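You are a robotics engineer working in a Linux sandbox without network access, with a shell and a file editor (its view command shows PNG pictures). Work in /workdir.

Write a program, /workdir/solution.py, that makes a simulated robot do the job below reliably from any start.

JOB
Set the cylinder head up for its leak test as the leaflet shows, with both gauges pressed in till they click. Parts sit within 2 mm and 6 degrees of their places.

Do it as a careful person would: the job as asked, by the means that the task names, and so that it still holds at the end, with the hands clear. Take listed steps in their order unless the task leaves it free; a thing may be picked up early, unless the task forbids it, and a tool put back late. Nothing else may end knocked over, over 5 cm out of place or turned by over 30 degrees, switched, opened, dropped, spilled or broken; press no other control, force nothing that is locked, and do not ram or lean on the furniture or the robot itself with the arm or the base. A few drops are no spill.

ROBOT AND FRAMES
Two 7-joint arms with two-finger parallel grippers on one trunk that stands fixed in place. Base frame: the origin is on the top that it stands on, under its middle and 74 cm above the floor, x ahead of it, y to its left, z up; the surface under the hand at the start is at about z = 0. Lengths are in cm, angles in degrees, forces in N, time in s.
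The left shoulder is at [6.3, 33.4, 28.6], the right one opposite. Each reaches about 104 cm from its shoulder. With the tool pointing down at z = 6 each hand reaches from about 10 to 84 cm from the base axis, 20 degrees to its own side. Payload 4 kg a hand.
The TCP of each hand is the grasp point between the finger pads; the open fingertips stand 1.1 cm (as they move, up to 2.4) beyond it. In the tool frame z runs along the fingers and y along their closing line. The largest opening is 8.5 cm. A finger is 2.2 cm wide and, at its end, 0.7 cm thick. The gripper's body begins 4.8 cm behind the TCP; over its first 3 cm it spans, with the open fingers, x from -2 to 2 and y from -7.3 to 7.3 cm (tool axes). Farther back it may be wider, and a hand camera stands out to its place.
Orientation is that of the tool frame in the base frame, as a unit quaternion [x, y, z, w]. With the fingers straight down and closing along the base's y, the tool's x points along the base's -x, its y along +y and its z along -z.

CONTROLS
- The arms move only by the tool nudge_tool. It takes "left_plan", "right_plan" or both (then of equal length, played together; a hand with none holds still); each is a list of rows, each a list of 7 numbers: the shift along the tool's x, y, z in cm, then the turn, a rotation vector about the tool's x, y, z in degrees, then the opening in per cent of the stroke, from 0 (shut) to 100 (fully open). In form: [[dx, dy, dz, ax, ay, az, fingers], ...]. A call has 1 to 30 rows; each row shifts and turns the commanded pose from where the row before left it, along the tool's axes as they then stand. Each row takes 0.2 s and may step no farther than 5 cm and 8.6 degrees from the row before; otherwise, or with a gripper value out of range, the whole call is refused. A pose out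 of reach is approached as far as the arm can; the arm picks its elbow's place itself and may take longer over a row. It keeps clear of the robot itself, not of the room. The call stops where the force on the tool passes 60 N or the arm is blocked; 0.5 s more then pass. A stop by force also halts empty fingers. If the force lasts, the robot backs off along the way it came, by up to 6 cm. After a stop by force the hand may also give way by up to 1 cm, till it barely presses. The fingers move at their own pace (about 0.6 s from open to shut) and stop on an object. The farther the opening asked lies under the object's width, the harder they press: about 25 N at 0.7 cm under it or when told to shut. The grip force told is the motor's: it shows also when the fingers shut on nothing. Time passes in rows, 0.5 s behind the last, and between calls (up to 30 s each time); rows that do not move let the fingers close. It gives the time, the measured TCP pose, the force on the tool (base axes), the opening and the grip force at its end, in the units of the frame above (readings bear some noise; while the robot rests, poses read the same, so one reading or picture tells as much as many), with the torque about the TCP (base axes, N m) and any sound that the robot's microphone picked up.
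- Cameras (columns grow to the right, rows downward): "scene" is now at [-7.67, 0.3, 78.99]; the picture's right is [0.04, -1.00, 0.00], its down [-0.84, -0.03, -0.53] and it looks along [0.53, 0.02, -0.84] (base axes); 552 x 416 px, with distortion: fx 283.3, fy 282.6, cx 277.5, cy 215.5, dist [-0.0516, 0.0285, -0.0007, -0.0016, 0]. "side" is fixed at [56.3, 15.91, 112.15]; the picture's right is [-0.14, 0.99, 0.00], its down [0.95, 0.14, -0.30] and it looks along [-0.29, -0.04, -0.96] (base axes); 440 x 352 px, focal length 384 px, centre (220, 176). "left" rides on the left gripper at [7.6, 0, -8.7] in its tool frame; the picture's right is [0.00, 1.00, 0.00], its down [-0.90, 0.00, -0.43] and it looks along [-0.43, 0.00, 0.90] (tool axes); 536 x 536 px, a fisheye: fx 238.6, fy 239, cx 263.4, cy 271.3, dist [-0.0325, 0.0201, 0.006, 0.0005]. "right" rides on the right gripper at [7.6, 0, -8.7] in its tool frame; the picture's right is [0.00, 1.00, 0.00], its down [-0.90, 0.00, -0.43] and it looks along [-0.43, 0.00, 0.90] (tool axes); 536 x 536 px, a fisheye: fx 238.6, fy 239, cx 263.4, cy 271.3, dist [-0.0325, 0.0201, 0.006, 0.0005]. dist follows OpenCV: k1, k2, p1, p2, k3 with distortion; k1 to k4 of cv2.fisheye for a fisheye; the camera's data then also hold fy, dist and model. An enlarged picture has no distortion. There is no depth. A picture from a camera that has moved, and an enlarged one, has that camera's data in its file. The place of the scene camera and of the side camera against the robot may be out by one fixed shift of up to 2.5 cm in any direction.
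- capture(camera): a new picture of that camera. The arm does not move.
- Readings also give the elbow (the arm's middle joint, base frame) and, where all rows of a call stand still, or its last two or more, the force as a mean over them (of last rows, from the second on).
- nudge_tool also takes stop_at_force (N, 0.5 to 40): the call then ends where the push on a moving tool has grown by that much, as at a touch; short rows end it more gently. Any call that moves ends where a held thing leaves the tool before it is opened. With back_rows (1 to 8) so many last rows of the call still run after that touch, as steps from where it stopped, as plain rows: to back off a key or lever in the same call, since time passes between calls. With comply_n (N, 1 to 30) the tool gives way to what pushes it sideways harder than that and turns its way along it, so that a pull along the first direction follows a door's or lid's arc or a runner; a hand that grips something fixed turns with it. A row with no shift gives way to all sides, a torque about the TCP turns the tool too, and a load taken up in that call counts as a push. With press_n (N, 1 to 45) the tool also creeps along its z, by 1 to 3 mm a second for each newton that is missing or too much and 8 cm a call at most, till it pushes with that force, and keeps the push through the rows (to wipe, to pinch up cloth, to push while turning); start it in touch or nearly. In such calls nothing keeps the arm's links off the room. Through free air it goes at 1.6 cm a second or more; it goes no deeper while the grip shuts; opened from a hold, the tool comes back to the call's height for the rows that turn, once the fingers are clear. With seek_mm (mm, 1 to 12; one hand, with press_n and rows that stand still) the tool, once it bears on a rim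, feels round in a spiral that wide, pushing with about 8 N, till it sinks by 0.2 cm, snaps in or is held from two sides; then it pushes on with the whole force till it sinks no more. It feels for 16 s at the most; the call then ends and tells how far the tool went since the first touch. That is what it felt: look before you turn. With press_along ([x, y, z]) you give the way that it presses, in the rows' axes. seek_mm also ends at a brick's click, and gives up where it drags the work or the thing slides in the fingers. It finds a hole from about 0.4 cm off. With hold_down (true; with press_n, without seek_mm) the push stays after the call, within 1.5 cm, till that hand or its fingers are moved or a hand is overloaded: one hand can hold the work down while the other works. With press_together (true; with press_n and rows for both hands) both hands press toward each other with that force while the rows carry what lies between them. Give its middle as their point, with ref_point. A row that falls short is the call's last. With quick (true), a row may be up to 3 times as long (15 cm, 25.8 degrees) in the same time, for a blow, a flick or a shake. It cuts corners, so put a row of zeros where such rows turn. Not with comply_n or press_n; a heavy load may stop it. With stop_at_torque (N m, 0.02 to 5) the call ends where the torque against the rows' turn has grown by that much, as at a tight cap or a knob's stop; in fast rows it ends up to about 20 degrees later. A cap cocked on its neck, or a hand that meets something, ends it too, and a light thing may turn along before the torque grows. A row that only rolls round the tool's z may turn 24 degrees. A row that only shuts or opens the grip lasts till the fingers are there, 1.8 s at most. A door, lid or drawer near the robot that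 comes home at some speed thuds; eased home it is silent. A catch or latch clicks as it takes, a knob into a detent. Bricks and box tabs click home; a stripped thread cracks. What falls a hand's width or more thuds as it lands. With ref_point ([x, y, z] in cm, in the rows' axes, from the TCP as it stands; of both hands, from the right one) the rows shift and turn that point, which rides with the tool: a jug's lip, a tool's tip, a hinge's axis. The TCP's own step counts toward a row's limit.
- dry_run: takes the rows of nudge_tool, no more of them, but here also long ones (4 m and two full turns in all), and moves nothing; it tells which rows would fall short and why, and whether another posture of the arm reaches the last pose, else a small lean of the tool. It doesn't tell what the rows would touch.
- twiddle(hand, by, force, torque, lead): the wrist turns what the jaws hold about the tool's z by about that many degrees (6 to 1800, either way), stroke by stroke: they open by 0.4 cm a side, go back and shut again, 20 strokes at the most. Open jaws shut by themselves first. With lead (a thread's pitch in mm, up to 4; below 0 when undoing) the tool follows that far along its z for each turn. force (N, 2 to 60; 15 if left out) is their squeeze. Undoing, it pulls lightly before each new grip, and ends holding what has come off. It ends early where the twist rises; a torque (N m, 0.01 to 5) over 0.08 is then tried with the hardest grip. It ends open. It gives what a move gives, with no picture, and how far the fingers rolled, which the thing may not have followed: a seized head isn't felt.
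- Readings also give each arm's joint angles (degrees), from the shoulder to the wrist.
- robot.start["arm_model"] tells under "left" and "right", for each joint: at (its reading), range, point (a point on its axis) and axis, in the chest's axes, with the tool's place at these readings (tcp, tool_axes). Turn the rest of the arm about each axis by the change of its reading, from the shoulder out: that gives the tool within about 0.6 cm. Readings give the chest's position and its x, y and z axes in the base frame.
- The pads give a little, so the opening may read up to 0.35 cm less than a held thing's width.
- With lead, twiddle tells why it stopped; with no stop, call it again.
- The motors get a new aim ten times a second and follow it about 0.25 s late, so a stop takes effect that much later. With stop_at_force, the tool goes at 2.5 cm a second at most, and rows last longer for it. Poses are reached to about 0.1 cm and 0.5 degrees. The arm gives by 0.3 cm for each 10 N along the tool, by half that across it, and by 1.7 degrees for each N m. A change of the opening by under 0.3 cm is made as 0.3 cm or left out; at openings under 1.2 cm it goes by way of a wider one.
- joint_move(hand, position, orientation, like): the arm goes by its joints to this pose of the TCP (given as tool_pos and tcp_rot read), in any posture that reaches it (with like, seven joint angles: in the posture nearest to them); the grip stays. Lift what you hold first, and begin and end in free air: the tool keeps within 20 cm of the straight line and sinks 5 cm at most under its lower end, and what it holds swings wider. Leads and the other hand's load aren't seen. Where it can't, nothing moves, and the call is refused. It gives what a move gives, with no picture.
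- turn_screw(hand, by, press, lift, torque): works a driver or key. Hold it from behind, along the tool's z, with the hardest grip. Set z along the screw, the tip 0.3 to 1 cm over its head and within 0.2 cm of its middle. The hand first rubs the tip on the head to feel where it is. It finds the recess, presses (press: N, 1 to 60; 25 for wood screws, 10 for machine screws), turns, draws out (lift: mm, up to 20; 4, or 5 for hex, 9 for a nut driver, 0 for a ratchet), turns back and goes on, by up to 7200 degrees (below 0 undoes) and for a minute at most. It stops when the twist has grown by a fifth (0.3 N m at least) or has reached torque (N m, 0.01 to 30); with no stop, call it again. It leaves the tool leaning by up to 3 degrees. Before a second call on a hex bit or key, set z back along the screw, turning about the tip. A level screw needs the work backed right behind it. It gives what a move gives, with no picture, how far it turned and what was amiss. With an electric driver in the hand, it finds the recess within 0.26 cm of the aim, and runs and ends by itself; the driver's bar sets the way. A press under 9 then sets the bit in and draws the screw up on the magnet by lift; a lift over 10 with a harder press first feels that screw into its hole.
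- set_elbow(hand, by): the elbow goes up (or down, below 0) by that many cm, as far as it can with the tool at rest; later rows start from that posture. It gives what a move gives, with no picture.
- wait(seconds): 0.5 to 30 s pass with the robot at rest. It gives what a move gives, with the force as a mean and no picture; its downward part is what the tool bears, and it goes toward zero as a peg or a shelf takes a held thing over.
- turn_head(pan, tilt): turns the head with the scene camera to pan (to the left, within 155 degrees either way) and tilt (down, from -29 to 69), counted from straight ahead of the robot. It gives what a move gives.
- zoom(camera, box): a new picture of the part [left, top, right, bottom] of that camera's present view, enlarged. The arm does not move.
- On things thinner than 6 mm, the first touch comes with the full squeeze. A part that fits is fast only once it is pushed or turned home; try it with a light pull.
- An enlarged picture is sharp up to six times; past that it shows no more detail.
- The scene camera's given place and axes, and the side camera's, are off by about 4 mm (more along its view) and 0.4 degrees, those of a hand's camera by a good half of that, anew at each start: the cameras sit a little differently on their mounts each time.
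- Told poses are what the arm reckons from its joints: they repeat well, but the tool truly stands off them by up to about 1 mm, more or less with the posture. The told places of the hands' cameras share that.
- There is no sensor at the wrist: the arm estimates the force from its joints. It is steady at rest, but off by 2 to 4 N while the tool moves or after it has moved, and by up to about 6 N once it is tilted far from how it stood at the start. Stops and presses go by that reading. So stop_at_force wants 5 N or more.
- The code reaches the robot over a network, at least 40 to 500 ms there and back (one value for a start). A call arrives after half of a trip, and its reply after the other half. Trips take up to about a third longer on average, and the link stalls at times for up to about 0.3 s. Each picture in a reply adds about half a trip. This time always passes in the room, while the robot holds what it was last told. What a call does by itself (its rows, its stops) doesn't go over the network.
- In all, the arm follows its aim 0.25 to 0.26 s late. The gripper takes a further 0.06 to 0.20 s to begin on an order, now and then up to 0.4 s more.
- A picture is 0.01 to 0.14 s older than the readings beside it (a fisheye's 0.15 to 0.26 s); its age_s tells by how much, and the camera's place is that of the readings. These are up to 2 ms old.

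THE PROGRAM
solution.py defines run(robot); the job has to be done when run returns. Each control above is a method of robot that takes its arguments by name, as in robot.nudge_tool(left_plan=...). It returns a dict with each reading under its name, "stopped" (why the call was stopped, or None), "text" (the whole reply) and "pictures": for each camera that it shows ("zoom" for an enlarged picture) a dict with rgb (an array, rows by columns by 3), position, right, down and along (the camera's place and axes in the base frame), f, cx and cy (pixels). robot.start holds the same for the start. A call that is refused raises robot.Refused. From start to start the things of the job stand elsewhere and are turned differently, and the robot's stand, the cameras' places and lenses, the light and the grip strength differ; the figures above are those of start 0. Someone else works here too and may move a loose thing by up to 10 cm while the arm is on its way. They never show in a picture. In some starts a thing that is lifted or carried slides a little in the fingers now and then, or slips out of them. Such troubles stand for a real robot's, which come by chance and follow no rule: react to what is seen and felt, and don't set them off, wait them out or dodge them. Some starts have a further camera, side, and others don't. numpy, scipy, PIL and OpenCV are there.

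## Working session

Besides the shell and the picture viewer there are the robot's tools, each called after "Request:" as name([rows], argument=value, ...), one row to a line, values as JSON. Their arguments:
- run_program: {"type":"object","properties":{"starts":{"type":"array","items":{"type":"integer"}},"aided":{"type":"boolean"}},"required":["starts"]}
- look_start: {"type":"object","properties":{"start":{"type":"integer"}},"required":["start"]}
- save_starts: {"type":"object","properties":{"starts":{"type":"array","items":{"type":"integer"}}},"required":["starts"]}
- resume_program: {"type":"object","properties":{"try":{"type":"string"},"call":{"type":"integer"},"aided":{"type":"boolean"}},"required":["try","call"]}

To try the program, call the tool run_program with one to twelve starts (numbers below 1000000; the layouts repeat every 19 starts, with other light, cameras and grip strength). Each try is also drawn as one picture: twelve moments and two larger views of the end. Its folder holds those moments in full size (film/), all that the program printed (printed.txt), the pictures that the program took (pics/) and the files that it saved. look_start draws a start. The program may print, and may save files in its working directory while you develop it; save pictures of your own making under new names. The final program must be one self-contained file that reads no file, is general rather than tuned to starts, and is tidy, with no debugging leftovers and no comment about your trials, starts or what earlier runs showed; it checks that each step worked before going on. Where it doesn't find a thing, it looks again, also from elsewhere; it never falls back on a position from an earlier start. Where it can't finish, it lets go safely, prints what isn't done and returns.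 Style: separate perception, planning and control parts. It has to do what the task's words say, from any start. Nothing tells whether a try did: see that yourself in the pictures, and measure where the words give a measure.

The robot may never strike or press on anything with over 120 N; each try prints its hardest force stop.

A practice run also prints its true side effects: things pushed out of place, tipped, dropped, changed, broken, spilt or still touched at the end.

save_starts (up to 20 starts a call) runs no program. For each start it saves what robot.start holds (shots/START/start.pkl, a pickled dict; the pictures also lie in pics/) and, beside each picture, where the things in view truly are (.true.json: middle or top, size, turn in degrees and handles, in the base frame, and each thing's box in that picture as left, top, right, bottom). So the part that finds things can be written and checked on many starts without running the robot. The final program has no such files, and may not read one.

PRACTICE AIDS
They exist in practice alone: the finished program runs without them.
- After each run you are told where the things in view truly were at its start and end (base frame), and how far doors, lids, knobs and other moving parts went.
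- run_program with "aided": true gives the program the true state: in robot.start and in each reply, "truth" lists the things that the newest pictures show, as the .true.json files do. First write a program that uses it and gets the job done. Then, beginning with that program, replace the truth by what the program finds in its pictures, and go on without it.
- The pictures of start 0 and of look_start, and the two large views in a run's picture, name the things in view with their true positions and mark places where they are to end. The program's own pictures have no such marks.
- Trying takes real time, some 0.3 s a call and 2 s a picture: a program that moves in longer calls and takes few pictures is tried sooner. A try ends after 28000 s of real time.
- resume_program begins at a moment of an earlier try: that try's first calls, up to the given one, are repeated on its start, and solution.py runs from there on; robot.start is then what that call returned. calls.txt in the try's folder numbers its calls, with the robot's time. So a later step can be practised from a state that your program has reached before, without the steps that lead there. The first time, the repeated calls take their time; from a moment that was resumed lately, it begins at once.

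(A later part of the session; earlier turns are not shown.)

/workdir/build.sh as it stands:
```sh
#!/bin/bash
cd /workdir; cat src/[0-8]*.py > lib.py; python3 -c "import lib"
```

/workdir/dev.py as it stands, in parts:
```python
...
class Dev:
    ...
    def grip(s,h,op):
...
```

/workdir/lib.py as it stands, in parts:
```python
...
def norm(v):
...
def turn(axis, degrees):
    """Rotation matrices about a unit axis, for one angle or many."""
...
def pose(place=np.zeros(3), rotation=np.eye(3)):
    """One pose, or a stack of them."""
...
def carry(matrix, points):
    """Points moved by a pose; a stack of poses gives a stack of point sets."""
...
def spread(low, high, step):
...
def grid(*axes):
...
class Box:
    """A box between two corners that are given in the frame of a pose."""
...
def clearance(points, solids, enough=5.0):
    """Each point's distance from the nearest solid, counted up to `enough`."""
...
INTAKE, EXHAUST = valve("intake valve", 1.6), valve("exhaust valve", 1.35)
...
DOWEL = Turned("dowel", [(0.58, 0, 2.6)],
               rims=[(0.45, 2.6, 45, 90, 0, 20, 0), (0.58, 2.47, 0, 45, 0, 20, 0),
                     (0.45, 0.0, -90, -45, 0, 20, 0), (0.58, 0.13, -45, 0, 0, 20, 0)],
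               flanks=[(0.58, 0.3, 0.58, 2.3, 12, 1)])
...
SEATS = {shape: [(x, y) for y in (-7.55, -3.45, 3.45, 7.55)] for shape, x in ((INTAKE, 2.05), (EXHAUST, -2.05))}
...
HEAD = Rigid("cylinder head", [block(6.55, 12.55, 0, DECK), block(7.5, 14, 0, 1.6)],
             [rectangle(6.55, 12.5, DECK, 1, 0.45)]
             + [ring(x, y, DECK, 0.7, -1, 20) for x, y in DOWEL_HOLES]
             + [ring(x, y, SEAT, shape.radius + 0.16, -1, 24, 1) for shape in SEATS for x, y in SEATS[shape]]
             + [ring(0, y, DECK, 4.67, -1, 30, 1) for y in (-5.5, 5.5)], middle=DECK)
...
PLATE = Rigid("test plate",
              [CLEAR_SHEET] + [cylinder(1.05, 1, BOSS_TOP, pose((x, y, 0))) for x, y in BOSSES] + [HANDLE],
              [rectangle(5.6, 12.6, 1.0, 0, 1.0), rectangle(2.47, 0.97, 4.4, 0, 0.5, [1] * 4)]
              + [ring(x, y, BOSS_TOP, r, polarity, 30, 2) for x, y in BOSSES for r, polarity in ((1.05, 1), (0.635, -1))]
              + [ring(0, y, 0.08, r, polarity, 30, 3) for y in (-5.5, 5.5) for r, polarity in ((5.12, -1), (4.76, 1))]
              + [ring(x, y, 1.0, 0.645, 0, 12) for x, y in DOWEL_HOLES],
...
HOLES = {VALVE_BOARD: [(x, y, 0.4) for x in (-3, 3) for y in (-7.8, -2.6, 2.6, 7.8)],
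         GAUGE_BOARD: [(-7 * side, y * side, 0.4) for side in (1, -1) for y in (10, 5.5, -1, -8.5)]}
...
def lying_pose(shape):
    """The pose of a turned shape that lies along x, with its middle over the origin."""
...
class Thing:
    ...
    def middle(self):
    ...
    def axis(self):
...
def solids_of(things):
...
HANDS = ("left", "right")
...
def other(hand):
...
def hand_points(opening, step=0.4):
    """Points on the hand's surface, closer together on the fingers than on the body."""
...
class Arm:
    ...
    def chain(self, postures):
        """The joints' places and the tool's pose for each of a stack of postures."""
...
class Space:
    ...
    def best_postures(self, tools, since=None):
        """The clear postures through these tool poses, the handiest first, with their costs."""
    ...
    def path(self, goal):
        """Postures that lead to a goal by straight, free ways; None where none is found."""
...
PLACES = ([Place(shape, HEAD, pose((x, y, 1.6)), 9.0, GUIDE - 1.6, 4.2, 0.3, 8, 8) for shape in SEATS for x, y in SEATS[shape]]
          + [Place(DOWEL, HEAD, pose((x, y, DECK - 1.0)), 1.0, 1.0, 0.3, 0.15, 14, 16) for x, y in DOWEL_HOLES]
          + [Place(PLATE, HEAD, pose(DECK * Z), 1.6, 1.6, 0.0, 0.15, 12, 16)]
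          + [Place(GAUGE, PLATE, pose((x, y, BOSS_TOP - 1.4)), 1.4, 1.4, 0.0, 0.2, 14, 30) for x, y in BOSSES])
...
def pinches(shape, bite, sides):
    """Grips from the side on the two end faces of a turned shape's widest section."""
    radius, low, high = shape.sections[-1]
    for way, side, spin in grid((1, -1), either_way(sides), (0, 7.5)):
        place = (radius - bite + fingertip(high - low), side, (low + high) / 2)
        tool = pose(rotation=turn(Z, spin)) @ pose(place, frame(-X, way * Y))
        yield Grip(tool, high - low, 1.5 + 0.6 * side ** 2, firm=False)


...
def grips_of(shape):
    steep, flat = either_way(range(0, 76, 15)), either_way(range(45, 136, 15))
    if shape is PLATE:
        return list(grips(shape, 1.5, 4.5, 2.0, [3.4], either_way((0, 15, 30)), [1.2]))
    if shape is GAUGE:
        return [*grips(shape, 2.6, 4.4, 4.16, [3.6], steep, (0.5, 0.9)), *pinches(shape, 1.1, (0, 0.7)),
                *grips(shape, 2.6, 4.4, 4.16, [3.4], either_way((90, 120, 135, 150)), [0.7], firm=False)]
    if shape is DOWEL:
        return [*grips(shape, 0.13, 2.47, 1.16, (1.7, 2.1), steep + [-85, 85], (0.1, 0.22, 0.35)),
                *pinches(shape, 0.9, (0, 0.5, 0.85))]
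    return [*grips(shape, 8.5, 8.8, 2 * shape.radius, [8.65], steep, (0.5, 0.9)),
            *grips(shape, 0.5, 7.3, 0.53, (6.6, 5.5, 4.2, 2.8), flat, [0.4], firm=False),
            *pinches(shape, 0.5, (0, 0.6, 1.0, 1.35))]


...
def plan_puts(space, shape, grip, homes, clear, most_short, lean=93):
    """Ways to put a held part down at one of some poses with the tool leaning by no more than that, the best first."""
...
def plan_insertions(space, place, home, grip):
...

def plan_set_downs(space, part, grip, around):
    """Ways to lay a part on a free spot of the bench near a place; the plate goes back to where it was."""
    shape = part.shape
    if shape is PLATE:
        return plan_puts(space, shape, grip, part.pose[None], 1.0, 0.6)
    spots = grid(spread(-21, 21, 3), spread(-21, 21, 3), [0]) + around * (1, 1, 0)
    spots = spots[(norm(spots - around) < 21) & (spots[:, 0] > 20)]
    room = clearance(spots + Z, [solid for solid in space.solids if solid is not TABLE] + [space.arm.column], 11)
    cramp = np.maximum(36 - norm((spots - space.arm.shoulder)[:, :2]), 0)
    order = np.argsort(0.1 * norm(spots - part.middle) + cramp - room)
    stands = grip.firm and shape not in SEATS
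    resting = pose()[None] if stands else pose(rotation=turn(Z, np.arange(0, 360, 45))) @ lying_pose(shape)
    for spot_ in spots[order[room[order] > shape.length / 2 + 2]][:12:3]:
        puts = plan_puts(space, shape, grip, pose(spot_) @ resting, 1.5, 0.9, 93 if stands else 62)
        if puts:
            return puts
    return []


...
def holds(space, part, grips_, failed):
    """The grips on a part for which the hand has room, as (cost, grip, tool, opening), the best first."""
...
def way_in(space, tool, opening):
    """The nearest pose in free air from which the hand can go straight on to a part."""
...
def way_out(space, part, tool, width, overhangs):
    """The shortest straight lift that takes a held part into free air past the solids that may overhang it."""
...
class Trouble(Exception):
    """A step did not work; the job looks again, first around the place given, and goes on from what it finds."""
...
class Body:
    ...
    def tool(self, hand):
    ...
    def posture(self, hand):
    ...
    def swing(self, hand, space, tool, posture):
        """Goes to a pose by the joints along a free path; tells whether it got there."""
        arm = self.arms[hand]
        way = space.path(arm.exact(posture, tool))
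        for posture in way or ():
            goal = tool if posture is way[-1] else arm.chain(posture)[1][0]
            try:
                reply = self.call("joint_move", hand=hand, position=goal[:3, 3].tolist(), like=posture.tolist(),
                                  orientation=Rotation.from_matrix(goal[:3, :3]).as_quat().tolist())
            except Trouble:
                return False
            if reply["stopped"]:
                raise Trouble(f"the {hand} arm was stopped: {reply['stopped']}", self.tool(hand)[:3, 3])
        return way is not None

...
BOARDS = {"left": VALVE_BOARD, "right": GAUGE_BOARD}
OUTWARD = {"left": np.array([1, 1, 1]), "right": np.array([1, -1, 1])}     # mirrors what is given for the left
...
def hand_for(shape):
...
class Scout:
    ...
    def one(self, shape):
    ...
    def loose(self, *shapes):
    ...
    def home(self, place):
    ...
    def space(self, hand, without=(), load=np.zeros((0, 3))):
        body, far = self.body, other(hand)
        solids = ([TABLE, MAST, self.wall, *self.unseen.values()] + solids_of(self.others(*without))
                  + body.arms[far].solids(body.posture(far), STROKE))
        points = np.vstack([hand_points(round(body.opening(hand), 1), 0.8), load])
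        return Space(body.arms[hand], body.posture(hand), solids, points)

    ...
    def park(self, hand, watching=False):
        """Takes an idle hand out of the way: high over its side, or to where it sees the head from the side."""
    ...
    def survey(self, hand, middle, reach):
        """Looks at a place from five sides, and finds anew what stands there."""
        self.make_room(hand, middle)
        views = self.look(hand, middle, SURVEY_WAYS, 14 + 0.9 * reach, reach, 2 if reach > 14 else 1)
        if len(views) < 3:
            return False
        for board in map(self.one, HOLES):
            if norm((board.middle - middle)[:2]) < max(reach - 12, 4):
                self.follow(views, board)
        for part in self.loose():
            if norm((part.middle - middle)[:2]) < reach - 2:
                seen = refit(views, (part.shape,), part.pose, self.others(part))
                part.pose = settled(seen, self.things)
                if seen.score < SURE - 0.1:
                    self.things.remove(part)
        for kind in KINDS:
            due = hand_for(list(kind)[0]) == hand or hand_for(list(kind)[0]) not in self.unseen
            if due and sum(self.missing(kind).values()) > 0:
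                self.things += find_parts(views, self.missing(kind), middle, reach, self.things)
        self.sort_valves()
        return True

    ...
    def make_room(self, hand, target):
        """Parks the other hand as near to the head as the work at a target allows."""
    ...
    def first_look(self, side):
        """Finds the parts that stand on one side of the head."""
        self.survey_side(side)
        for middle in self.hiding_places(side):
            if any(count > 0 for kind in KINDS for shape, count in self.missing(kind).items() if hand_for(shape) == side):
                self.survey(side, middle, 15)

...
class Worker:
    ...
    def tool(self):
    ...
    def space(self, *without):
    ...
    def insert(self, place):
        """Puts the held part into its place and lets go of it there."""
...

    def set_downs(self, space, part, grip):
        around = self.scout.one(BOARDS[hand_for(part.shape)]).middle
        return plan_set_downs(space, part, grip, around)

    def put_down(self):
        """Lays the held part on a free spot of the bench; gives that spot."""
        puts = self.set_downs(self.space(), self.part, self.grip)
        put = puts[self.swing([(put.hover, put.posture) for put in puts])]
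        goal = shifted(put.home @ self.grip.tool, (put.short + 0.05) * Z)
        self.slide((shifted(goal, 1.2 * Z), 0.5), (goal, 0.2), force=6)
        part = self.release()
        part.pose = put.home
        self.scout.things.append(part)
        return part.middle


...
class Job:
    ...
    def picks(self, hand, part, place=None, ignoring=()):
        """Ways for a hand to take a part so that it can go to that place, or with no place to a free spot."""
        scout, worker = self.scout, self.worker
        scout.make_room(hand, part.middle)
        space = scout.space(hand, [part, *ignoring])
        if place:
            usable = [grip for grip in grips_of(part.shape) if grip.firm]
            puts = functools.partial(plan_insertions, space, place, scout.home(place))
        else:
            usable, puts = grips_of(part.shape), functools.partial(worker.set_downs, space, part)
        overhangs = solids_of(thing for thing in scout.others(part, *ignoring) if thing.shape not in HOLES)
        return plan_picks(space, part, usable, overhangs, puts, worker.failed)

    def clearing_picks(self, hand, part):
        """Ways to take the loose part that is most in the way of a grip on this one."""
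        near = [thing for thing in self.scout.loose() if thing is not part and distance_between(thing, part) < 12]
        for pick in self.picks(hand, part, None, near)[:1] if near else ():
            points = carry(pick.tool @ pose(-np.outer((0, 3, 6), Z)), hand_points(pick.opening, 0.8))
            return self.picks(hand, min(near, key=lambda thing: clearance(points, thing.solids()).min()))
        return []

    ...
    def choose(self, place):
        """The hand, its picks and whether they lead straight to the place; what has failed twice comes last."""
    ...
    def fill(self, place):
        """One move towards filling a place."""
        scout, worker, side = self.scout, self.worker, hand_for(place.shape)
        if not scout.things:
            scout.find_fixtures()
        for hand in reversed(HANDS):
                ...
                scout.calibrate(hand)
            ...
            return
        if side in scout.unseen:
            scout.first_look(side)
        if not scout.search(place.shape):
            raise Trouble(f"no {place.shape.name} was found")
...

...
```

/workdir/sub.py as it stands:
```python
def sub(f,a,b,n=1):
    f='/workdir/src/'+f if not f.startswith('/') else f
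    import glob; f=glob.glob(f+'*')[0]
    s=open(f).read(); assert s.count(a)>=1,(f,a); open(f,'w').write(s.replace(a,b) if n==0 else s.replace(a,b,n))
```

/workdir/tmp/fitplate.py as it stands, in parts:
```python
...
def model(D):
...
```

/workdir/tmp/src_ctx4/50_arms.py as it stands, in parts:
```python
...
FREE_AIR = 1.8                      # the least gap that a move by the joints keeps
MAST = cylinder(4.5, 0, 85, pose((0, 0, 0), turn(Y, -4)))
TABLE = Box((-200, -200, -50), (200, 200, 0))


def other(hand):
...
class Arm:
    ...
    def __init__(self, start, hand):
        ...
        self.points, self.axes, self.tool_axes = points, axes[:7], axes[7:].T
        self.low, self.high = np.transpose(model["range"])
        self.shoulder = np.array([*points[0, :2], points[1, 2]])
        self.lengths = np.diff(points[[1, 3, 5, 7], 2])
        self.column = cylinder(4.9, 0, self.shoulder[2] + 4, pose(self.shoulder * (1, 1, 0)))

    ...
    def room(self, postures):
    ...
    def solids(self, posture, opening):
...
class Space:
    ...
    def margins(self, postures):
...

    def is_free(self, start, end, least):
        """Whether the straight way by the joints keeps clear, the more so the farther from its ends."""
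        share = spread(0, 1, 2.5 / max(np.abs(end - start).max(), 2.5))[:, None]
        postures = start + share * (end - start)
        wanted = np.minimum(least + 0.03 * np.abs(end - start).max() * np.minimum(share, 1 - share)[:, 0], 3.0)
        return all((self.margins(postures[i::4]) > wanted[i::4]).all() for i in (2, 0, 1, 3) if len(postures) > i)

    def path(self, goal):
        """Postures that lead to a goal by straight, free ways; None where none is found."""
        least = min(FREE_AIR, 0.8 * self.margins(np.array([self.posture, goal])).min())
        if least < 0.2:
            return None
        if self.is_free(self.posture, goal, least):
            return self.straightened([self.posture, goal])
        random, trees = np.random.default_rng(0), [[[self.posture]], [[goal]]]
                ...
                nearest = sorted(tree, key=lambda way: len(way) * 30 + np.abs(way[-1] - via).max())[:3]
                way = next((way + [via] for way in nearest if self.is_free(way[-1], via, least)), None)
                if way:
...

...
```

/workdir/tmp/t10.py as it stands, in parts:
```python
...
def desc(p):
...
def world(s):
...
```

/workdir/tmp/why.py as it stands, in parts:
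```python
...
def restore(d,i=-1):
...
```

```bash
cd /workdir; export OMP_NUM_THREADS=1; cat > tmp/t33.py <<'E'
import sys; sys.path.insert(0,'/workdir'); sys.path.insert(0,'/workdir/tmp')
from t10 import *
import lib
np.set_printoptions(precision=0,suppress=True,linewidth=200)
for s in map(int,sys.argv[1:]):
    job=world(s); sc=job.scout; Q=[]; b=job.body
    def note(h,q,what):
        J,T=b.arms[h].chain(q); Q.append((J[0,3,0],J[0,3,2],q[1],J[0,3,1]*(1 if h=='left' else -1),what))
    for h in HANDS: sc.park(h); note(h,b.posture(h),'park')
    for place in PLACES:
        for k in range(5):
            if not sc.loose(place.shape): break
            try: hand,picks,direct=job.choose(place)
            except Trouble: print('FAIL',place.shape.name); break
            p=picks[0]; note(hand,p.posture,'pick '+desc(p)); note(other(hand),b.posture(other(hand)),'watch')
            if direct:
                put=plan_insertions(sc.space(hand,[p.part]),place,sc.home(place),p.grip)[0]; note(hand,put.posture,'put '+desc(p))
                p.part.pose=sc.home(place); sc.placed[place]=p.part; sc.park(hand); break
            put=job.worker.set_downs(sc.space(hand,[p.part]),p.part,p.grip)[0]; p.part.pose=put.home; note(hand,put.posture,'aside')
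    print(s,*['%s %.0f %s |'%(n,min(Q,key=lambda e:e[i])[i],min(Q,key=lambda e:e[i])[4]) for i,n in enumerate(('ex','ez','j2','ey'))],flush=True)
E
(timeout 560 python3 tmp/t33.py 0 2 4 6 8 10 > tmp/o1.txt &  timeout 560 python3 tmp/t33.py 1 3 5 13 14 17 > tmp/o2.txt; wait); cat tmp/o1.txt tmp/o2.txt; cat tmp/mc.py
```

```text
0 ex 10 pick e1:-0/1.8 | ez 40 pick i81:-15/3.7 | j2 5 pick e1:-0/1.8 | ey 3 put i58:-75/7.2 |
2 ex 7 put e1:-15/2.4 | ez 58 pick i69:-30/2.5 | j2 1 put e1:-15/2.4 | ey 9 put d180:-0/2.0 |
4 ex 9 pick i0:-0/2.0 | ez 46 pick i81:p90/4.7 | j2 5 pick i0:-0/2.0 | ey -3 pick i81:p90/4.7 |
6 ex 7 put e4:-0/1.7 | ez 60 put d0:-0/2.0 | j2 1 put e4:-0/1.7 | ey 9 put d0:-0/2.0 |
8 ex 8 pick e0:-0/1.8 | ez 62 put d0:15/3.0 | j2 2 pick e0:-0/1.8 | ey 11 put d0:15/3.0 |
10 ex 10 pick i4:-0/2.1 | ez 48 pick e73:-15/4.1 | j2 5 pick i4:-0/2.1 | ey 6 put e59:-60/4.2 |
1 ex -4 put e1:-0/2.2 | ez 45 pick e180:s-120/4.1 | j2 -21 put e1:-0/2.2 | ey 4 put d0:-0/1.9 |
3 ex -7 put e1:-0/2.4 | ez 57 pick i81:75/7.6 | j2 -21 put e1:-0/2.4 | ey 5 pick i81:75/7.6 |
5 ex 10 pick i0:-0/1.7 | ez 47 pick e83:-30/4.7 | j2 5 pick i0:-0/1.7 | ey 9 put d180:-0/2.1 |
13 ex 7 pick i0:-0/1.9 | ez 44 pick d180:60/6.4 | j2 1 pick i0:-0/1.9 | ey 13 put g1:15/1.8 |
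14 ex 10 put e1:-0/1.5 | ez 59 pick g1:15/1.8 | j2 6 put e1:-0/1.5 | ey 10 pick g1:15/1.8 |
17 ex -34 pick e83:p90/9.4 | ez 25 pick e83:p90/9.4 | j2 -94 pick e83:p90/9.4 | ey 9 put g0:30/1.9 |
# Monte Carlo: can a dropped part be taken?
import sys; sys.path.insert(0,'/workdir'); sys.path.insert(0,'/workdir/tmp')
from t10 import *
np.set_printoptions(precision=1,suppress=True)
def case(kind,seed):
    rnd=np.random.default_rng(seed); s=int(rnd.integers(19))
    job=world(s); sc=job.scout; head=sc.things[0]
    shape={'d':DOWEL,'g':GAUGE,'G':GAUGE,'v':[INTAKE,EXHAUST][seed%2]}[kind]
    places=[p for p in PLACES if p.shape is shape]; place=places[-1]
    for p in PLACES[:PLACES.index(place)+1]:
        L=sc.loose(p.shape); part=L[rnd.integers(len(L))] if L else Thing(p.shape,shifted(head.pose,[0,20,0]))
        if not L: sc.things.append(part)
        if p is not place: part.pose=sc.home(p); sc.placed[p]=part
    a,b=part.middle.copy(),sc.home(place)[:3,3]; S=solids_of(sc.others(part))+[x.column for x in job.body.arms.values()]+[MAST]
    while 1:
        c=(a+rnd.random()*(b-a)+rnd.normal(size=3)*5)*(1,1,0)
        base=pose(4.6*Z,turn(X,180)) if kind=='G' else lying_pose(shape)
        z=0
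        for t in sc.things[:3]:
            if t.shape is not LEAFLET and t.solids()[0].distance(c+.5*Z)<-.3: z=t.shape.middle[2]
        if z>5 and shape is GAUGE: z+=1
        P=pose(c+z*Z,turn(Z,rnd.uniform(0,360)))@base
        if clearance(carry(P,skin_of(shape,.3))+.03*Z,S).min()>-.01: break
    part.pose=P
    return job,place,part,s
if __name__=='__main__':
  for seed in range(int(sys.argv[2]),int(sys.argv[3])):
    job,place,part,s=case(sys.argv[1],seed); sc=job.scout; out=[]; t0=time.time(); m=part.middle-sc.things[0].pose[:3,3]
    for h in HANDS: sc.park(h)
    for k in range(4):
        try: hand,picks,direct=job.choose(place)
        except Trouble: out.append('FAIL%s'%part.middle); break
        p=picks[0]; out.append(('' if hand==hand_for(place.shape) else 'OTHER')+('' if direct else 'aside ')+desc(p))
        if direct: break
        p.part.pose=job.worker.set_downs(sc.space(hand,[p.part]),p.part,p.grip)[0].home
    print(seed,'L%d'%s,m,*out,'t%.0f'%(time.time()-t0),flush=True)
```

```bash
cd /workdir; export OMP_NUM_THREADS=1; cp -r src tmp/src_ctx5; python3 - <<'E'
from sub import sub
sub('50','''TABLE = Box((-200, -200, -50), (200, 200, 0))
''','''TABLE = Box((-200, -200, -50), (200, 200, 0))
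UNKNOWN_ROOM = [Box((-200, -200, -50), (-20, 200, 200)), Box((-200, -200, 88), (200, 200, 200))]
''')
sub('50','''        self.low, self.high = np.transpose(model["range"])
''','''        self.low, self.high = np.transpose(model["range"])
        self.low[1] = -50                       # the arm is not to reach over backwards
''')
sub('50','''    def is_free(self, start, end, least):
        """Whether the straight way by the joints keeps clear, the more so the farther from its ends."""
        share = spread(0, 1, 2.5 / max(np.abs(end - start).max(), 2.5))[:, None]
        postures = start + share * (end - start)
        wanted = np.minimum(least + 0.03 * np.abs(end - start).max() * np.minimum(share, 1 - share)[:, 0], 3.0)
''','''    def is_free(self, start, end):
        """Whether the straight way by the joints keeps clear, the more so the farther from its ends."""
        travel, ends = np.abs(end - start).max(), self.margins(np.array([start, end]))
        share = spread(0, 1, 2.5 / max(travel, 2.5))[:, None]
        postures = start + share * (end - start)
        least = np.minimum(ends - 0.2 * np.abs(ends) - 0.05, FREE_AIR)
        wanted = np.minimum((least + 0.03 * travel * np.hstack([share, 1 - share])).min(1), 3.0)
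''')
sub('50','''        least = min(FREE_AIR, 0.8 * self.margins(np.array([self.posture, goal])).min())
        if least < 0.2:
            return None
        if self.is_free(self.posture, goal, least):
''','''        if self.margins(goal[None])[0] < 0.25:
            return None
        if self.is_free(self.posture, goal):
''')
sub('50','self.is_free(way[-1], via, least)','self.is_free(way[-1], via)')
sub('80','[TABLE, MAST, self.wall, *self.unseen.values()]','[TABLE, MAST, self.wall, *UNKNOWN_ROOM, *self.unseen.values()]')
sub('80','''            due = hand_for(list(kind)[0]) == hand or hand_for(list(kind)[0]) not in self.unseen
''','''            side = hand_for(list(kind)[0])
            due = side not in self.unseen or ((middle - self.one(HEAD).middle) * OUTWARD[side])[1] > 10
''')
sub('70','''                raise Trouble(f"the {hand} arm was stopped: {reply['stopped']}", self.tool(hand)[:3, 3])
''','''                raise Trouble(f"the {hand} arm was {reply['stopped']}", self.tool(hand)[:3, 3])
            if posture is not way[-1] and np.abs(self.posture(hand) - posture).max() > 25:
                return False
''')
sub('60','1.5 + 0.6 * side ** 2','2.3 + 0.6 * side ** 2')
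sub('60','''def plan_set_downs(space, part, grip, around):
    """Ways to lay a part on a free spot of the bench near a place; the plate goes back to where it was."""
    shape = part.shape
    if shape is PLATE:
        return plan_puts(space, shape, grip, part.pose[None], 1.0, 0.6)
''','''def plan_set_downs(space, part, grip, around, drop=0.9):
    """Ways to stand or lay a part on a free spot of the bench near a place; the plate goes back to where it was."""
    shape = part.shape
    if shape is PLATE:
        return plan_puts(space, shape, grip, part.pose[None], 1.0, drop)
''')
sub('60','''    cramp = np.maximum(36 - norm((spots - space.arm.shoulder)[:, :2]), 0)
    order = np.argsort(0.1 * norm(spots - part.middle) + cramp - room)
    stands = grip.firm and shape not in SEATS
    resting = pose()[None] if stands else pose(rotation=turn(Z, np.arange(0, 360, 45))) @ lying_pose(shape)
    for spot_ in spots[order[room[order] > shape.length / 2 + 2]][:12:3]:
        puts = plan_puts(space, shape, grip, pose(spot_) @ resting, 1.5, 0.9, 93 if stands else 62)
        if puts:
            return puts
    return []
''','''    span = norm((spots - space.arm.shoulder)[:, :2])
    order = np.argsort(0.1 * norm(spots - part.middle) + np.abs(span - np.clip(span, 36, 68)) - room)
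    standing, lying = pose()[None], pose(rotation=turn(Z, np.arange(0, 360, 45))) @ lying_pose(shape)
    for resting in (standing, lying) if grip.firm and shape not in SEATS else (lying,):
        for site in spots[order[room[order] > shape.length / 2 + 2]][:12:3]:
            puts = plan_puts(space, shape, grip, pose(site) @ resting, 1.5, drop, 53 + 10 * drop)
            if puts:
                return puts
    return []
''')
sub('85','''    def set_downs(self, space, part, grip):
        around = self.scout.one(BOARDS[hand_for(part.shape)]).middle
        return plan_set_downs(space, part, grip, around)
''','''    def set_downs(self, space, part, grip, drop=0.9):
        return plan_set_downs(space, part, grip, self.scout.one(BOARDS[hand_for(part.shape)]).middle, drop)
''')
sub('85','''        puts = self.set_downs(self.space(), self.part, self.grip)
''','''        puts = [put for drop in (0.9, 4.0) for put in self.set_downs(self.space(), self.part, self.grip, drop)]
''')
sub('85','''        """Ways to take the loose part that is most in the way of a grip on this one."""
''','''        """Ways to take a loose part that is in the way of a grip on this one, if need be one that is only near."""
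''')
sub('85','''            return self.picks(hand, min(near, key=lambda thing: clearance(points, thing.solids()).min()))
''','''            for thing in sorted(near, key=lambda thing: clearance(points, thing.solids(), 12).min()):
                picks = self.picks(hand, thing)
                if picks:
                    return picks
''')
E
./build.sh; grep -n "Refused\|range" src/50_arms.py | head; (timeout 570 python3 tmp/t10.py 11 12 17 15 16 18 0 > tmp/o1.txt &  timeout 570 python3 tmp/t10.py 1 3 4 5 9 10 13 > tmp/o2.txt; wait); cat tmp/o1.txt tmp/o2.txt
```

```text
40:    SWIVELS = np.radians(np.arange(-105, 106, 15))
52:        self.low, self.high = np.transpose(model["range"])
62:        for i in range(7):
72:        """The postures (K x N x 7) that pass through N nearby tool poses inside the joints' ranges."""
96:        for _ in range(6):
164:        for attempt in range(300):
198:        for about in np.arange(0, 360, 60 if lean else 360):
200:            rolls = np.arange(0, 360, 30.0)
11 i1:-15/2.1 i0:-15/2.3 i58:-60/3.9 aside e100:p90/7.3 aside i81:p90/6.7 i81:-75/3.8 e0:-15/2.2 e0:-15/2.4 e0:-0/1.9 e83:-75/3.6 d0:-15/3.0 d180:-0/2.6 t0:-0/1.6 g1:30/2.2 g0:30/1.9 t76
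12 i1:-15/2.2 i1:-15/2.3 aside i69:s75/3.4 i81:-60/4.1 MISSING e0:-15/2.3 e0:-15/2.2 e83:-30/3.9 e83:-45/4.0 d0:-15/3.0 d0:-0/1.7 t0:15/1.9 g1:30/2.1 g1:30/1.9 t58
17 i1:-30/3.1 i1:-15/2.7 i2:15/2.9 aside i81:p90/4.4 i81:-60/3.6 e2:-15/3.0 e2:15/2.9 e83:-45/4.7 OTHERaside e83:-75/5.6(blind) e83:75/4.1 d0:60/6.1 d180:-30/2.9 t0:-0/1.5 g1:30/2.2 g0:30/1.9 t79
15 i1:-0/1.5 i0:-0/1.6 i1:-0/1.5 i1:-0/1.5 e0:-0/1.5 aside e180:s-120/4.2 e83:-75/7.7 aside e83:p90/3.8 e83:-60/3.7 aside e83:s-75/2.9 e83:-75/3.3 d180:-0/1.4 aside d90:85/4.3 d90:-75/7.0 t6:-0/1.4 g1:15/1.7 g90:45/2.7 t98
16 i2:-0/1.5 i2:-0/1.6 i69:-75/6.4 i81:-75/3.8 e0:-0/1.5 e2:-0/1.6 e0:-0/1.5 e2:-0/1.6 d180:-0/1.7 d0:-0/1.8 t5:-0/1.5 g2:15/1.7 g0:15/1.8 t54
18 i1:-0/2.0 i0:-0/1.8 i0:-0/1.8 i3:-0/2.0 e0:-0/1.9 e72:-60/4.5 aside e83:p90/4.5 e83:-60/3.6 aside e83:p90/4.1 e83:-45/3.7 d0:-0/2.0 d0:-0/2.1 t5:-0/1.4 g0:15/1.5 g0:15/1.6 t74
0 i0:-0/1.6 i58:-75/7.2 i81:-15/3.7 aside i81:p90/4.9 i81:-75/4.3 e0:-0/1.7 e1:-0/1.8 e0:-0/1.7 aside e83:s75/3.5 e83:-60/4.1 d0:-0/2.1 d180:-15/1.8 t6:-0/1.5 g0:15/1.5 g0:15/1.7 t63
1 i0:-15/2.2 i1:-0/1.6 i1:-0/1.7 i58:-60/3.5 e0:-0/1.7 e0:-0/2.1 e1:-0/2.2 aside e180:s-120/4.1 e83:-75/3.4 d0:-0/1.9 d0:-0/1.9 t0:-0/1.5 g0:15/1.8 g1:-0/1.5 t62
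3 i0:-15/2.1 i0:-30/2.5 i4:-15/2.3 OTHERi81:75/7.6(blind) e0:-15/2.3 e0:-15/2.2 e0:-15/2.5 e1:-0/2.4 d0:-15/3.0 d0:-30/3.9 t0:15/1.9 g0:30/2.2 g1:30/1.9 t59
4 i0:-0/2.0 i1:-15/2.7 i0:-0/2.0 OTHERaside i81:p90/4.8(blind) i81:-75/3.7 e1:-0/2.0 e0:-15/2.7 e0:-0/2.1 e83:-75/6.5 d0:15/3.1 d0:30/3.8 t9:-0/1.5 g0:30/1.8 g1:15/1.7 t63
5 i0:-0/1.7 i0:-0/1.6 i4:-0/1.7 i81:-60/2.7 e0:-0/1.6 e83:-30/4.7 e83:-45/4.4 MISSING d0:-0/2.0 d180:-0/2.1 t6:-0/1.4 g1:15/1.5 g0:15/1.7 t45
9 i0:-15/2.2 i1:-0/1.7 i0:-15/2.2 aside i81:p90/5.7 i81:-60/3.3 e1:-15/2.2 e83:-60/5.0 aside e83:p90/3.9 e83:-75/4.1 aside e83:p90/3.8 e83:-75/3.7 d0:15/3.0 d0:15/3.1 t0:-0/1.7 g0:30/1.9 g1:15/1.8 t87
10 i1:-0/2.0 i0:-15/2.6 i1:-0/2.0 i4:-0/2.1 e0:-15/2.6 e73:-15/4.1 e59:-60/4.2 aside e83:p90/5.7 e83:-60/4.0 d0:-15/2.9 OTHERd180:-0/2.6(blind) t0:15/1.8 g0:15/1.8 g1:15/1.7 t69
13 i0:-15/2.3 i0:-0/1.9 i0:-15/2.3 i81:-60/4.5 e0:-15/2.2 e1:-0/1.8 e0:-15/2.3 e83:-75/4.2 d180:-0/1.7 d180:60/6.4 t0:15/1.8 g1:15/1.6 g1:15/1.8 t50
```

```bash
cd /workdir; export OMP_NUM_THREADS=1; cat > tmp/t34.py <<'E'
# go on offline from a run's last checkpoint
import sys; sys.path.insert(0,'/workdir'); sys.path.insert(0,'/workdir/tmp')
from why import *
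job=restore(sys.argv[1]); sc=job.scout; t0=time.time()
for place in PLACES:
    if place in sc.placed or not sc.loose(place.shape): continue
    for k in range(6):
        try: hand,picks,direct=job.choose(place)
        except Trouble: print('FAIL',sc.loose(place.shape)[0].middle.round(1)); sys.exit()
        p=picks[0]; print(hand,'' if direct else 'aside',desc(p),p.part.middle,p.posture.round(),'t%.0f'%(time.time()-t0),flush=True)
        if direct: p.part.pose=sc.home(place); sc.placed[place]=p.part; sc.park(hand); break
        p.part.pose=job.worker.set_downs(sc.space(hand,[p.part]),p.part,p.grip)[0].home; print('   ->',p.part.middle)
E
(timeout 570 python3 tmp/t34.py 019_start11 > tmp/o1.txt &  timeout 570 python3 tmp/t34.py 019_start12 > tmp/o2.txt;  timeout 570 python3 tmp/t34.py 019_start15 >> tmp/o2.txt; wait); cat tmp/o1.txt; echo; cat tmp/o2.txt
```

```text
left aside e0:-30/3.3 [21.07 36.59  4.81] [-23.  22.   0. 122.  -4.  66.  -6.] t24
   -> [39.07 45.98  0.83]
left aside e0:-30/3.0 [27.07 31.36  4.81] [-15.  25.   0. 115. -11.  68. -15.] t48
   -> [27.07 51.98  0.83]
FAIL [15.8 28.8  1. ]

FAIL [13.6 31.9  1. ]
right aside d90:85/4.3 [ 28.65 -11.24   0.58] [  38.   21.    0.  133.  -10.   23. -120.] t23
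   -> [ 50.27 -18.14   0.58]
right  d90:-75/7.0 [ 50.27 -18.14   0.58] [  30.   42.    0.   91.   16.   56. -130.] t30
right  t6:-0/1.4 [ 42.87 -27.95   2.38] [   7.   28.    0.  109.   -1.   49. -138.] t31
right  g1:15/1.7 [ 24.89 -35.24   2.7 ] [  36.   21.   41.  134.  -10.   44. -143.] t34
right  g90:45/2.7 [ 24.89 -44.14   2.1 ] [-67.  44.  22. 123. -41.  66.   3.] t40
```

```bash
cd /workdir; export OMP_NUM_THREADS=1; python3 tmp/why.py 019_start12 "intake valve"; cat > tmp/t35.py <<'E'
import sys; sys.path.insert(0,'/workdir'); sys.path.insert(0,'/workdir/tmp')
from why import *
job=restore('019_start11'); sc=job.scout
sc.things=[t for t in sc.things if not(t.shape is EXHAUST and t.axis[2]>.9)]
for part in sc.loose():
  for hand in HANDS:
    sc.make_room(hand,part.middle); sp=sc.space(hand,[part])
    print(hand,part.shape.name,part.middle,part.axis,'tip',part.pose[:3,3],'head',carry(part.pose,8.8*Z))
    H=holds(sp,part,grips_of(part.shape),[]); print(len(H))
    over=solids_of(t for t in sc.things if t is not part and t.shape not in HOLES)
    for cost,g,tool,op in H[:12]:
        z=g.tool[:3,2]
        print('%.2f'%cost,'w %.1f'%g.width,'pitch %.0f'%np.degrees(np.arctan2(-z[0],-z[2])),tool[:3,2].round(2),tool[:3,0].round(1),'%.1f'%op,'post',len(sp.best_postures([tool])[1]),'in',way_in(sp,tool,op) is not None,'out',way_out(sp,part,tool,g.width,over),len(job.worker.set_downs(sp,part,g)))
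print([(t.shape.name,t.middle) for t in sc.things[:4]])
E
python3 tmp/t35.py; ls runs/019_start11/pics | tail -3; ls runs/019_start11/ | grep -E '^o' | tail -3
```

```text
[('e', [26.9, 31.1, 4.8], 0), ('e', [13.8, 38.2, 0.8], 83), ('e', [24.8, 47.6, 0.8], 83), ('i', [13.6, 31.9, 1.0], 81), ('e', [38.9, 46.2, 0.8], 83)]
left [13.63 31.87  0.96] [-0.82  0.56  0.16] burdens []
0
right [13.63 31.87  0.96] [-0.82  0.56  0.16] burdens []
6
3.17 w 0.53 pitch -105 [-0.34  0.23 -0.91] 2.13 post 16 in True out [4.59 0.   6.55] puts 0 0
3.20 w 0.53 pitch -105 [-0.34  0.23 -0.91] 1.13 post 16 in True out [4.59 0.   6.55] puts 0 0
3.69 w 0.53 pitch -105 [-0.34  0.23 -0.91] 1.13 post 16 in True out [4.59 0.   6.55] puts 0 0
3.75 w 0.53 pitch -105 [-0.34  0.23 -0.91] 1.13 post 16 in True out [4.59 0.   6.55] puts 0 0
left intake valve [15.78 28.83  0.96] [-0.46  0.87  0.16] tip [17.8  24.98  0.26] head [13.77 32.68  1.65]
0
right intake valve [15.78 28.83  0.96] [-0.46  0.87  0.16] tip [17.8  24.98  0.26] head [13.77 32.68  1.65]
3
5.52 w 0.4 pitch 90 [-0.3   0.01 -0.95] [ 0.8  0.5 -0.3] 1.0 post 18 in True out None 5
5.53 w 0.4 pitch 90 [-0.3   0.01 -0.95] [ 0.8  0.5 -0.3] 1.0 post 18 in True out None 5
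5.74 w 0.4 pitch 90 [-0.41 -0.05 -0.91] [ 0.8  0.5 -0.4] 1.0 post 22 in True out None 5
left exhaust valve [15.44 31.59  2.56] [-0.63 -0.72 -0.28] tip [18.23 34.77  3.77] head [12.65 28.41  1.35]
2
4.78 w 0.4 pitch 90 [-0.22  0.51 -0.83] [-0.7  0.5  0.5] 2.0 post 15 in False out [4.59 0.   6.55] 5
5.28 w 0.4 pitch 90 [-0.22  0.51 -0.83] [-0.7  0.5  0.5] 1.0 post 15 in False out [4.59 0.   6.55] 5
right exhaust valve [15.44 31.59  2.56] [-0.63 -0.72 -0.28] tip [18.23 34.77  3.77] head [12.65 28.41  1.35]
2
4.78 w 0.4 pitch 90 [-0.22  0.51 -0.83] [-0.7  0.5  0.5] 2.0 post 13 in False out [4.59 0.   6.55] 5
5.28 w 0.4 pitch 90 [-0.22  0.51 -0.83] [-0.7  0.5  0.5] 1.0 post 13 in False out [4.59 0.   6.55] 5
[('cylinder head', array([22.58,  4.94, 10.59])), ('valve board', array([24.07, 33.98,  3.41])), ('gauge board', array([ 24.6 , -27.77,   1.4 ])), ('leaflet', array([50.71, 16.67,  0.  ]))]
371_zoom.png
372_zoom.json
372_zoom.png
o041.jpg
o042.jpg
o043.jpg
```

```bash
cd /workdir; export OMP_NUM_THREADS=1; python3 - <<'E'
from sub import sub
sub('60','''def plan_set_downs(space, part, grip, around, drop=0.9):
    """Ways to stand or lay a part on a free spot of the bench near a place; the plate goes back to where it was."""
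''','''def plan_set_downs(space, part, grip, boards, drop):
    """Ways to stand or lay a part on a free spot near a board, rather the first; the plate goes back where it was."""
''')
sub('60','''    spots = grid(spread(-21, 21, 3), spread(-21, 21, 3), [0]) + around * (1, 1, 0)
    spots = spots[(norm(spots - around) < 21) & (spots[:, 0] > 20)]
''','''    spots = grid(spread(21, 60, 3), spread(-60, 60, 3), [0])
    spots = spots[np.min([norm(spots - board.middle) for board in boards], 0) < 21]
''')
sub('60','''    order = np.argsort(0.1 * norm(spots - part.middle) + np.abs(span - np.clip(span, 36, 68)) - room)
''','''    order = np.argsort(0.1 * norm(spots - part.middle) + 5 * (norm(spots - boards[0].middle) > 21)
                       + np.abs(span - np.clip(span, 36, 68)) - room)
''')
sub('85','''        return plan_set_downs(space, part, grip, self.scout.one(BOARDS[hand_for(part.shape)]).middle, drop)
''','''        side = hand_for(part.shape)
        return plan_set_downs(space, part, grip, [self.scout.one(BOARDS[hand]) for hand in (side, other(side))], drop)
''')
sub('85','''        scout, worker = self.scout, self.worker
        scout.make_room(hand, part.middle)
''','''        scout, worker = self.scout, self.worker
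        scout.first_look(hand)
        scout.make_room(hand, part.middle)
''')
sub('85','''        if side in scout.unseen:
            scout.first_look(side)
''','''        scout.first_look(side)
''')
sub('80','''        """Finds the parts that stand on one side of the head."""
''','''        """Finds the parts that stand on one side of the head, unless that has been done."""
        if side not in self.unseen:
            return
''')
sub('60','(6.6, 5.5, 4.2, 2.8), flat','(6.6, 5.5, 4.4, 3.5, 2.6, 1.5), flat')
E
sed -i 's/sc.unseen={k:Box(\*b) for k,b in St\[.unseen.\].items()};/sc.unseen={};/' tmp/why.py
./build.sh; (timeout 570 python3 tmp/t34.py 019_start11 > tmp/o1.txt &  timeout 570 python3 tmp/t34.py 019_start12 > tmp/o2.txt;  wait); cat tmp/o1.txt; echo; cat tmp/o2.txt; (timeout 400 python3 tmp/mc.py v 0 40 > tmp/o1.txt &  timeout 400 python3 tmp/mc.py d 0 40 > tmp/o2.txt;  wait); cat tmp/o1.txt tmp/o2.txt
```

```text
left aside e0:-30/3.3 [21.07 36.59  4.81] [-23.  22.   0. 122.  -4.  66.  -6.] t31
   -> [39.   48.    0.83]
left aside e0:-30/3.0 [27.07 31.36  4.81] [-15.  25.   0. 115. -11.  68. -15.] t60
   -> [27.   54.    0.83]
FAIL [15.8 28.8  1. ]

right aside i81:s-105/4.7 [13.63 31.87  0.96] [ 61.  54. -18.  71. -11.  51. -99.] t11
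   -> [ 48.   -30.     0.96]
left  i81:-60/3.7 [ 48.   -30.     0.96] [ 39.  55. -18.  65.   1.  45.  42.] t15
left  e83:-30/3.8 [13.77 38.16  0.83] [ -79.   63.   52.  125.  -40.   80. -140.] t18
left  e83:-45/4.0 [24.78 47.6   0.83] [ -44.   64.   73.  124.  -58.   96. -153.] t23
left  e83:-45/3.4 [38.91 46.17  0.83] [  55.   45.   44.  124.   12.   32. -117.] t27
left  e0:-15/2.3 [26.94 31.05  4.81] [-10.  11.   0. 128. -10.  54. -26.] t30
0 L16 [ 0.1 22.5  4.4] aside i81:s-75/4.6 i81:-75/3.3 t12
1 L8 [-0.9 24.6  4.2] e83:-60/3.3 t5
2 L15 [ 3.5  7.4 11.6] i81:-60/3.0 t5
3 L15 [ 7.  29.8  4.2] e83:-60/3.2 t5
4 L13 [ 5.2 -0.2 11.6] i81:-75/3.2 t4
5 L12 [-1.2 26.3  4.2] e83:-45/3.3 t5
6 L8 [-0.4 25.2  4.4] i81:-60/3.9 t3
7 L17 [ 0.7 22.2  4.2] aside e83:s105/3.8 e83:75/3.9 t12
8 L13 [-0.1  2.7 11.6] i81:-60/3.2 t5
9 L8 [-2.3 15.2  0.8] aside e83:p90/5.2 e83:-60/3.6 t13
10 L14 [ 3.2 11.2 11.6] i81:-60/2.7 t4
11 L2 [-5.3 30.4  4.2] e83:-45/3.2 t5
12 L11 [-1.4 28.9  4.4] aside i81:p90/4.0 i81:-60/3.0 t16
13 L17 [ 3.4 49.3  0.8] e83:75/3.9 t5
14 L2 [-14.3  11.3   1. ] i81:30/5.8 t4
15 L17 [-6.4 16.1  0.8] OTHERe83:-60/7.4 t8
16 L10 [ 9.5 38.4  1. ] i81:75/4.1 t5
17 L14 [-0.  21.9  4.2] e83:-60/3.4 t7
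18 L16 [ 1.3 35.8  4.4] aside i81:s-75/3.2 i81:-75/3.3 t14
19 L11 [ 3.9 10.1 11.4] e83:-60/3.4 t5
20 L16 [ 1.3 25.8  4.4] aside i81:s90/4.6 i81:-60/3.7 t14
21 L5 [ 2.2 11.  11.4] e83:-60/3.5 t6
22 L14 [-0.1  7.  11.6] i81:-60/3.8 t6
23 L0 [-12.5  16.8   0.8] e83:-45/5.0 t5
24 L7 [ 5.2  5.1 11.6] i81:-60/3.5 t6
25 L9 [11.1 45.7  0.8] e83:-60/3.7 t6
26 L16 [ 7.4 31.4  4.4] aside i81:s-75/2.9 i81:-75/3.3 t13
27 L0 [-2.8  8.3 11.4] e83:-75/4.7 t5
28 L12 [-1.  11.9 11.6] i81:-45/3.2 t6
29 L17 [-1.  30.2  4.2] e83:-45/3.9 t5
30 L2 [-4.4 22.8  4.4] aside i81:p90/4.3 i81:-60/2.9 t16
31 L10 [14.7 28.3  0.8] e83:-45/3.7 t6
32 L16 [-5.8  6.6 11.6] i81:-60/3.1 t5
33 L16 [ 7.2 20.3  4.2] e83:-75/4.3 t4
34 L1 [-0.2 25.5  4.4] i81:-60/2.9 t6
35 L1 [-4.2 22.7  4.2] e83:-60/3.6 t3
36 L7 [-2.   9.8 11.6] i81:-75/4.6 t4
37 L3 [ 1.   4.1 11.4] e83:15/3.6 t5
38 L4 [ 4.1 12.2 11.6] i81:75/3.6 t4
39 L18 [-2.3 10.5 11.4] e83:-30/2.7 t6
0 L16 [-5.8  9.7 11.2] d90:-60/6.0 t6
1 L8 [ -1.9 -17.4   0.6] OTHERaside d90:90/7.3 aside d90:85/4.1 aside d90:85/3.7 aside d90:85/3.7 t54
2 L15 [ 1.8 -1.3 11.2] d90:75/6.9 t5
3 L15 [  6.1 -15.5   0.6] aside d90:90/6.6 d90:-75/7.4 t16
4 L13 [ -5.5 -11.4  11.2] aside d90:85/3.8 aside d90:-85/3.7 aside d90:-85/3.7 aside d90:-85/3.7 t53
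5 L12 [ -0.1 -17.8   0.6] aside d90:90/5.4 aside d90:-85/3.9 aside d90:-85/3.6 aside d90:-85/3.6 t55
6 L8 [-4.8 16.   0.6] aside d90:85/4.6 aside d90:85/3.7 aside d90:85/3.7 aside d90:85/3.7 t64
7 L17 [-9.4 -7.9  0.6] aside d90:90/6.2 aside d90:-85/3.9 aside d90:-85/3.6 aside d90:-85/3.6 t51
8 L13 [-2.3  1.2 11.2] aside d90:85/4.0 aside d90:-85/3.7 aside d90:-85/3.7 aside d90:-85/3.7 t59
```

```bash
cd /workdir; export OMP_NUM_THREADS=1; python3 - <<'E'
from sub import sub
sub('60','''    standing, lying = pose()[None], pose(rotation=turn(Z, np.arange(0, 360, 45))) @ lying_pose(shape)
    for resting in (standing, lying) if grip.firm and shape not in SEATS else (lying,):
        for site in spots[order[room[order] > shape.length / 2 + 2]][:12:3]:
            puts = plan_puts(space, shape, grip, pose(site) @ resting, 1.5, drop, 53 + 10 * drop)
            if puts:
                return puts
    return []
''','''    standing = pose()[None], 80, 0
    lying = pose(rotation=turn(Z, np.arange(0, 360, 45))) @ lying_pose(shape), 53 + 10 * drop, 5 * (shape is DOWEL)
    for resting, lean, cost in (standing, lying) if grip.firm and shape not in SEATS else (lying,):
        for site in spots[order[room[order] > shape.length / 2 + 2]][:12:3]:
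            puts = plan_puts(space, shape, grip, pose(site) @ resting, 1.5, drop, lean)
            if puts:
                return [replace(put, cost=put.cost + cost) for put in puts]
    return []
''')
E
./build.sh; (timeout 560 python3 tmp/mc.py d 1 12 > tmp/o1.txt &  timeout 560 python3 tmp/mc.py d 12 24 > tmp/o2.txt;  wait); cat tmp/o1.txt tmp/o2.txt; python3 - <<'E'
from lib import *
for g in grips_of(DOWEL):
    z=g.tool[:3,2]; p=np.degrees(np.arctan2(-z[0],-z[2]))
    if 40<p<89 and g.firm:
        P=carry(g.tool,hand_points(g.width)); P=P[norm(P)<5]
        print('pitch %.0f cost %.2f table gap %.2f low %.2f'%(p,g.cost,0.58-max(P[:,0].min()*-1,0) if z[0]<0 else 0.58-P[:,0].max(),P[:,2].min()))
E
```

```text
1 L8 [ -1.9 -17.4   0.6] OTHERaside d90:90/12.3 aside d90:85/9.1 aside d90:85/8.7 aside d90:85/8.7 t71
2 L15 [ 1.8 -1.3 11.2] d90:75/6.9 t6
3 L15 [  6.1 -15.5   0.6] aside d90:90/11.6 d90:-75/7.4 t19
4 L13 [ -5.5 -11.4  11.2] aside d90:85/8.8 aside d90:-85/8.7 aside d90:-85/8.7 aside d90:-85/8.7 t78
5 L12 [ -0.1 -17.8   0.6] aside d90:90/10.4 aside d90:-85/8.9 aside d90:-85/8.6 aside d90:-85/8.6 t79
6 L8 [-4.8 16.   0.6] aside d90:85/9.6 aside d90:85/8.7 aside d90:85/8.7 aside d90:85/8.7 t86
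7 L17 [-9.4 -7.9  0.6] aside d90:90/11.2 aside d90:-85/8.9 aside d90:-85/8.6 aside d90:-85/8.6 t68
8 L13 [-2.3  1.2 11.2] aside d90:85/9.0 aside d90:-85/8.7 aside d90:-85/8.7 aside d90:-85/8.7 t80
12 L11 [-10.2 -13.6   0.6] OTHERaside d90:90/11.0 aside d90:-85/9.0 aside d90:-85/8.7 aside d90:-85/8.7 t78
13 L17 [-2.7 -5.3 11.2] aside d90:85/8.8 aside d90:-85/8.6 aside d90:-85/8.6 aside d90:-85/8.6 t68
14 L2 [ 9.3 -2.4  0.6] d90:75/7.7 t5
15 L17 [-7.  21.2  0.6] aside d90:85/9.7 aside d90:-85/8.6 aside d90:-85/8.6 aside d90:-85/8.6 t65
16 L10 [-5.3 -7.6 11.2] aside d90:85/9.2 aside d90:85/8.7 aside d90:85/8.7 aside d90:85/8.7 t78
17 L14 [-14.6 -13.2   0.6] d90:75/7.7 t6
18 L16 [ 1.3  8.7 11.2] d90:-75/7.0 t6
19 L11 [-11.4  -8.8   0.6] aside d90:90/10.6 aside d90:-85/9.0 aside d90:-85/8.7 aside d90:-85/8.7 t91
20 L16 [-14.8 -12.8   0.6] d90:75/7.6 t6
21 L5 [-0.3  5.6 11.2] d90:75/7.2 t6
22 L14 [-1.5  0.9 11.2] d90:75/7.1 t6
23 L0 [-12.3   6.2   0.6] aside d90:90/10.3 d90:-75/7.5 t19
pitch 45 cost 0.52 table gap -0.35 low 0.77
pitch 45 cost 0.88 table gap 0.00 low 0.41
pitch 45 cost 0.50 table gap -0.71 low 1.12
pitch 45 cost 0.46 table gap -0.45 low 0.67
pitch 45 cost 0.81 table gap -0.09 low 0.32
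pitch 45 cost 0.46 table gap -0.80 low 1.03
pitch 60 cost 0.76 table gap -0.16 low 0.64
pitch 60 cost 0.77 table gap -0.41 low 1.07
pitch 60 cost 0.68 table gap -0.27 low 0.57
pitch 60 cost 0.96 table gap -0.02 low 0.14
pitch 60 cost 0.64 table gap -0.52 low 1.01
pitch 75 cost 1.00 table gap 0.08 low 0.58
pitch 75 cost 1.21 table gap 0.21 low 0.10
pitch 75 cost 1.08 table gap -0.05 low 1.06
pitch 75 cost 0.90 table gap -0.04 low 0.55
pitch 75 cost 1.11 table gap 0.09 low 0.06
pitch 75 cost 0.95 table gap -0.17 low 1.03
pitch 85 cost 1.19 table gap 0.26 low 0.50
pitch 85 cost 1.33 table gap 0.31 low 0.00
pitch 85 cost 1.29 table gap 0.22 low 1.00
pitch 85 cost 1.07 table gap 0.14 low 0.49
pitch 85 cost 1.21 table gap 0.18 low -0.01
pitch 85 cost 1.16 table gap 0.09 low 0.99
pitch 60 cost 0.74 table gap -0.27 low 0.97
pitch 60 cost 0.94 table gap -0.02 low 0.54
pitch 60 cost 0.84 table gap -0.52 low 1.41
pitch 75 cost 1.08 table gap 0.08 low 0.98
pitch 75 cost 1.21 table gap 0.21 low 0.50
pitch 75 cost 1.18 table gap -0.05 low 1.46
pitch 75 cost 0.95 table gap -0.04 low 0.95
pitch 75 cost 1.10 table gap 0.09 low 0.46
pitch 75 cost 1.05 table gap -0.17 low 1.43
pitch 85 cost 1.23 table gap 0.26 low 0.90
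pitch 85 cost 1.34 table gap 0.31 low 0.40
pitch 85 cost 1.33 table gap 0.22 low 1.40
pitch 85 cost 1.10 table gap 0.14 low 0.89
pitch 85 cost 1.21 table gap 0.18 low 0.39
pitch 85 cost 1.20 table gap 0.09 low 1.39
```

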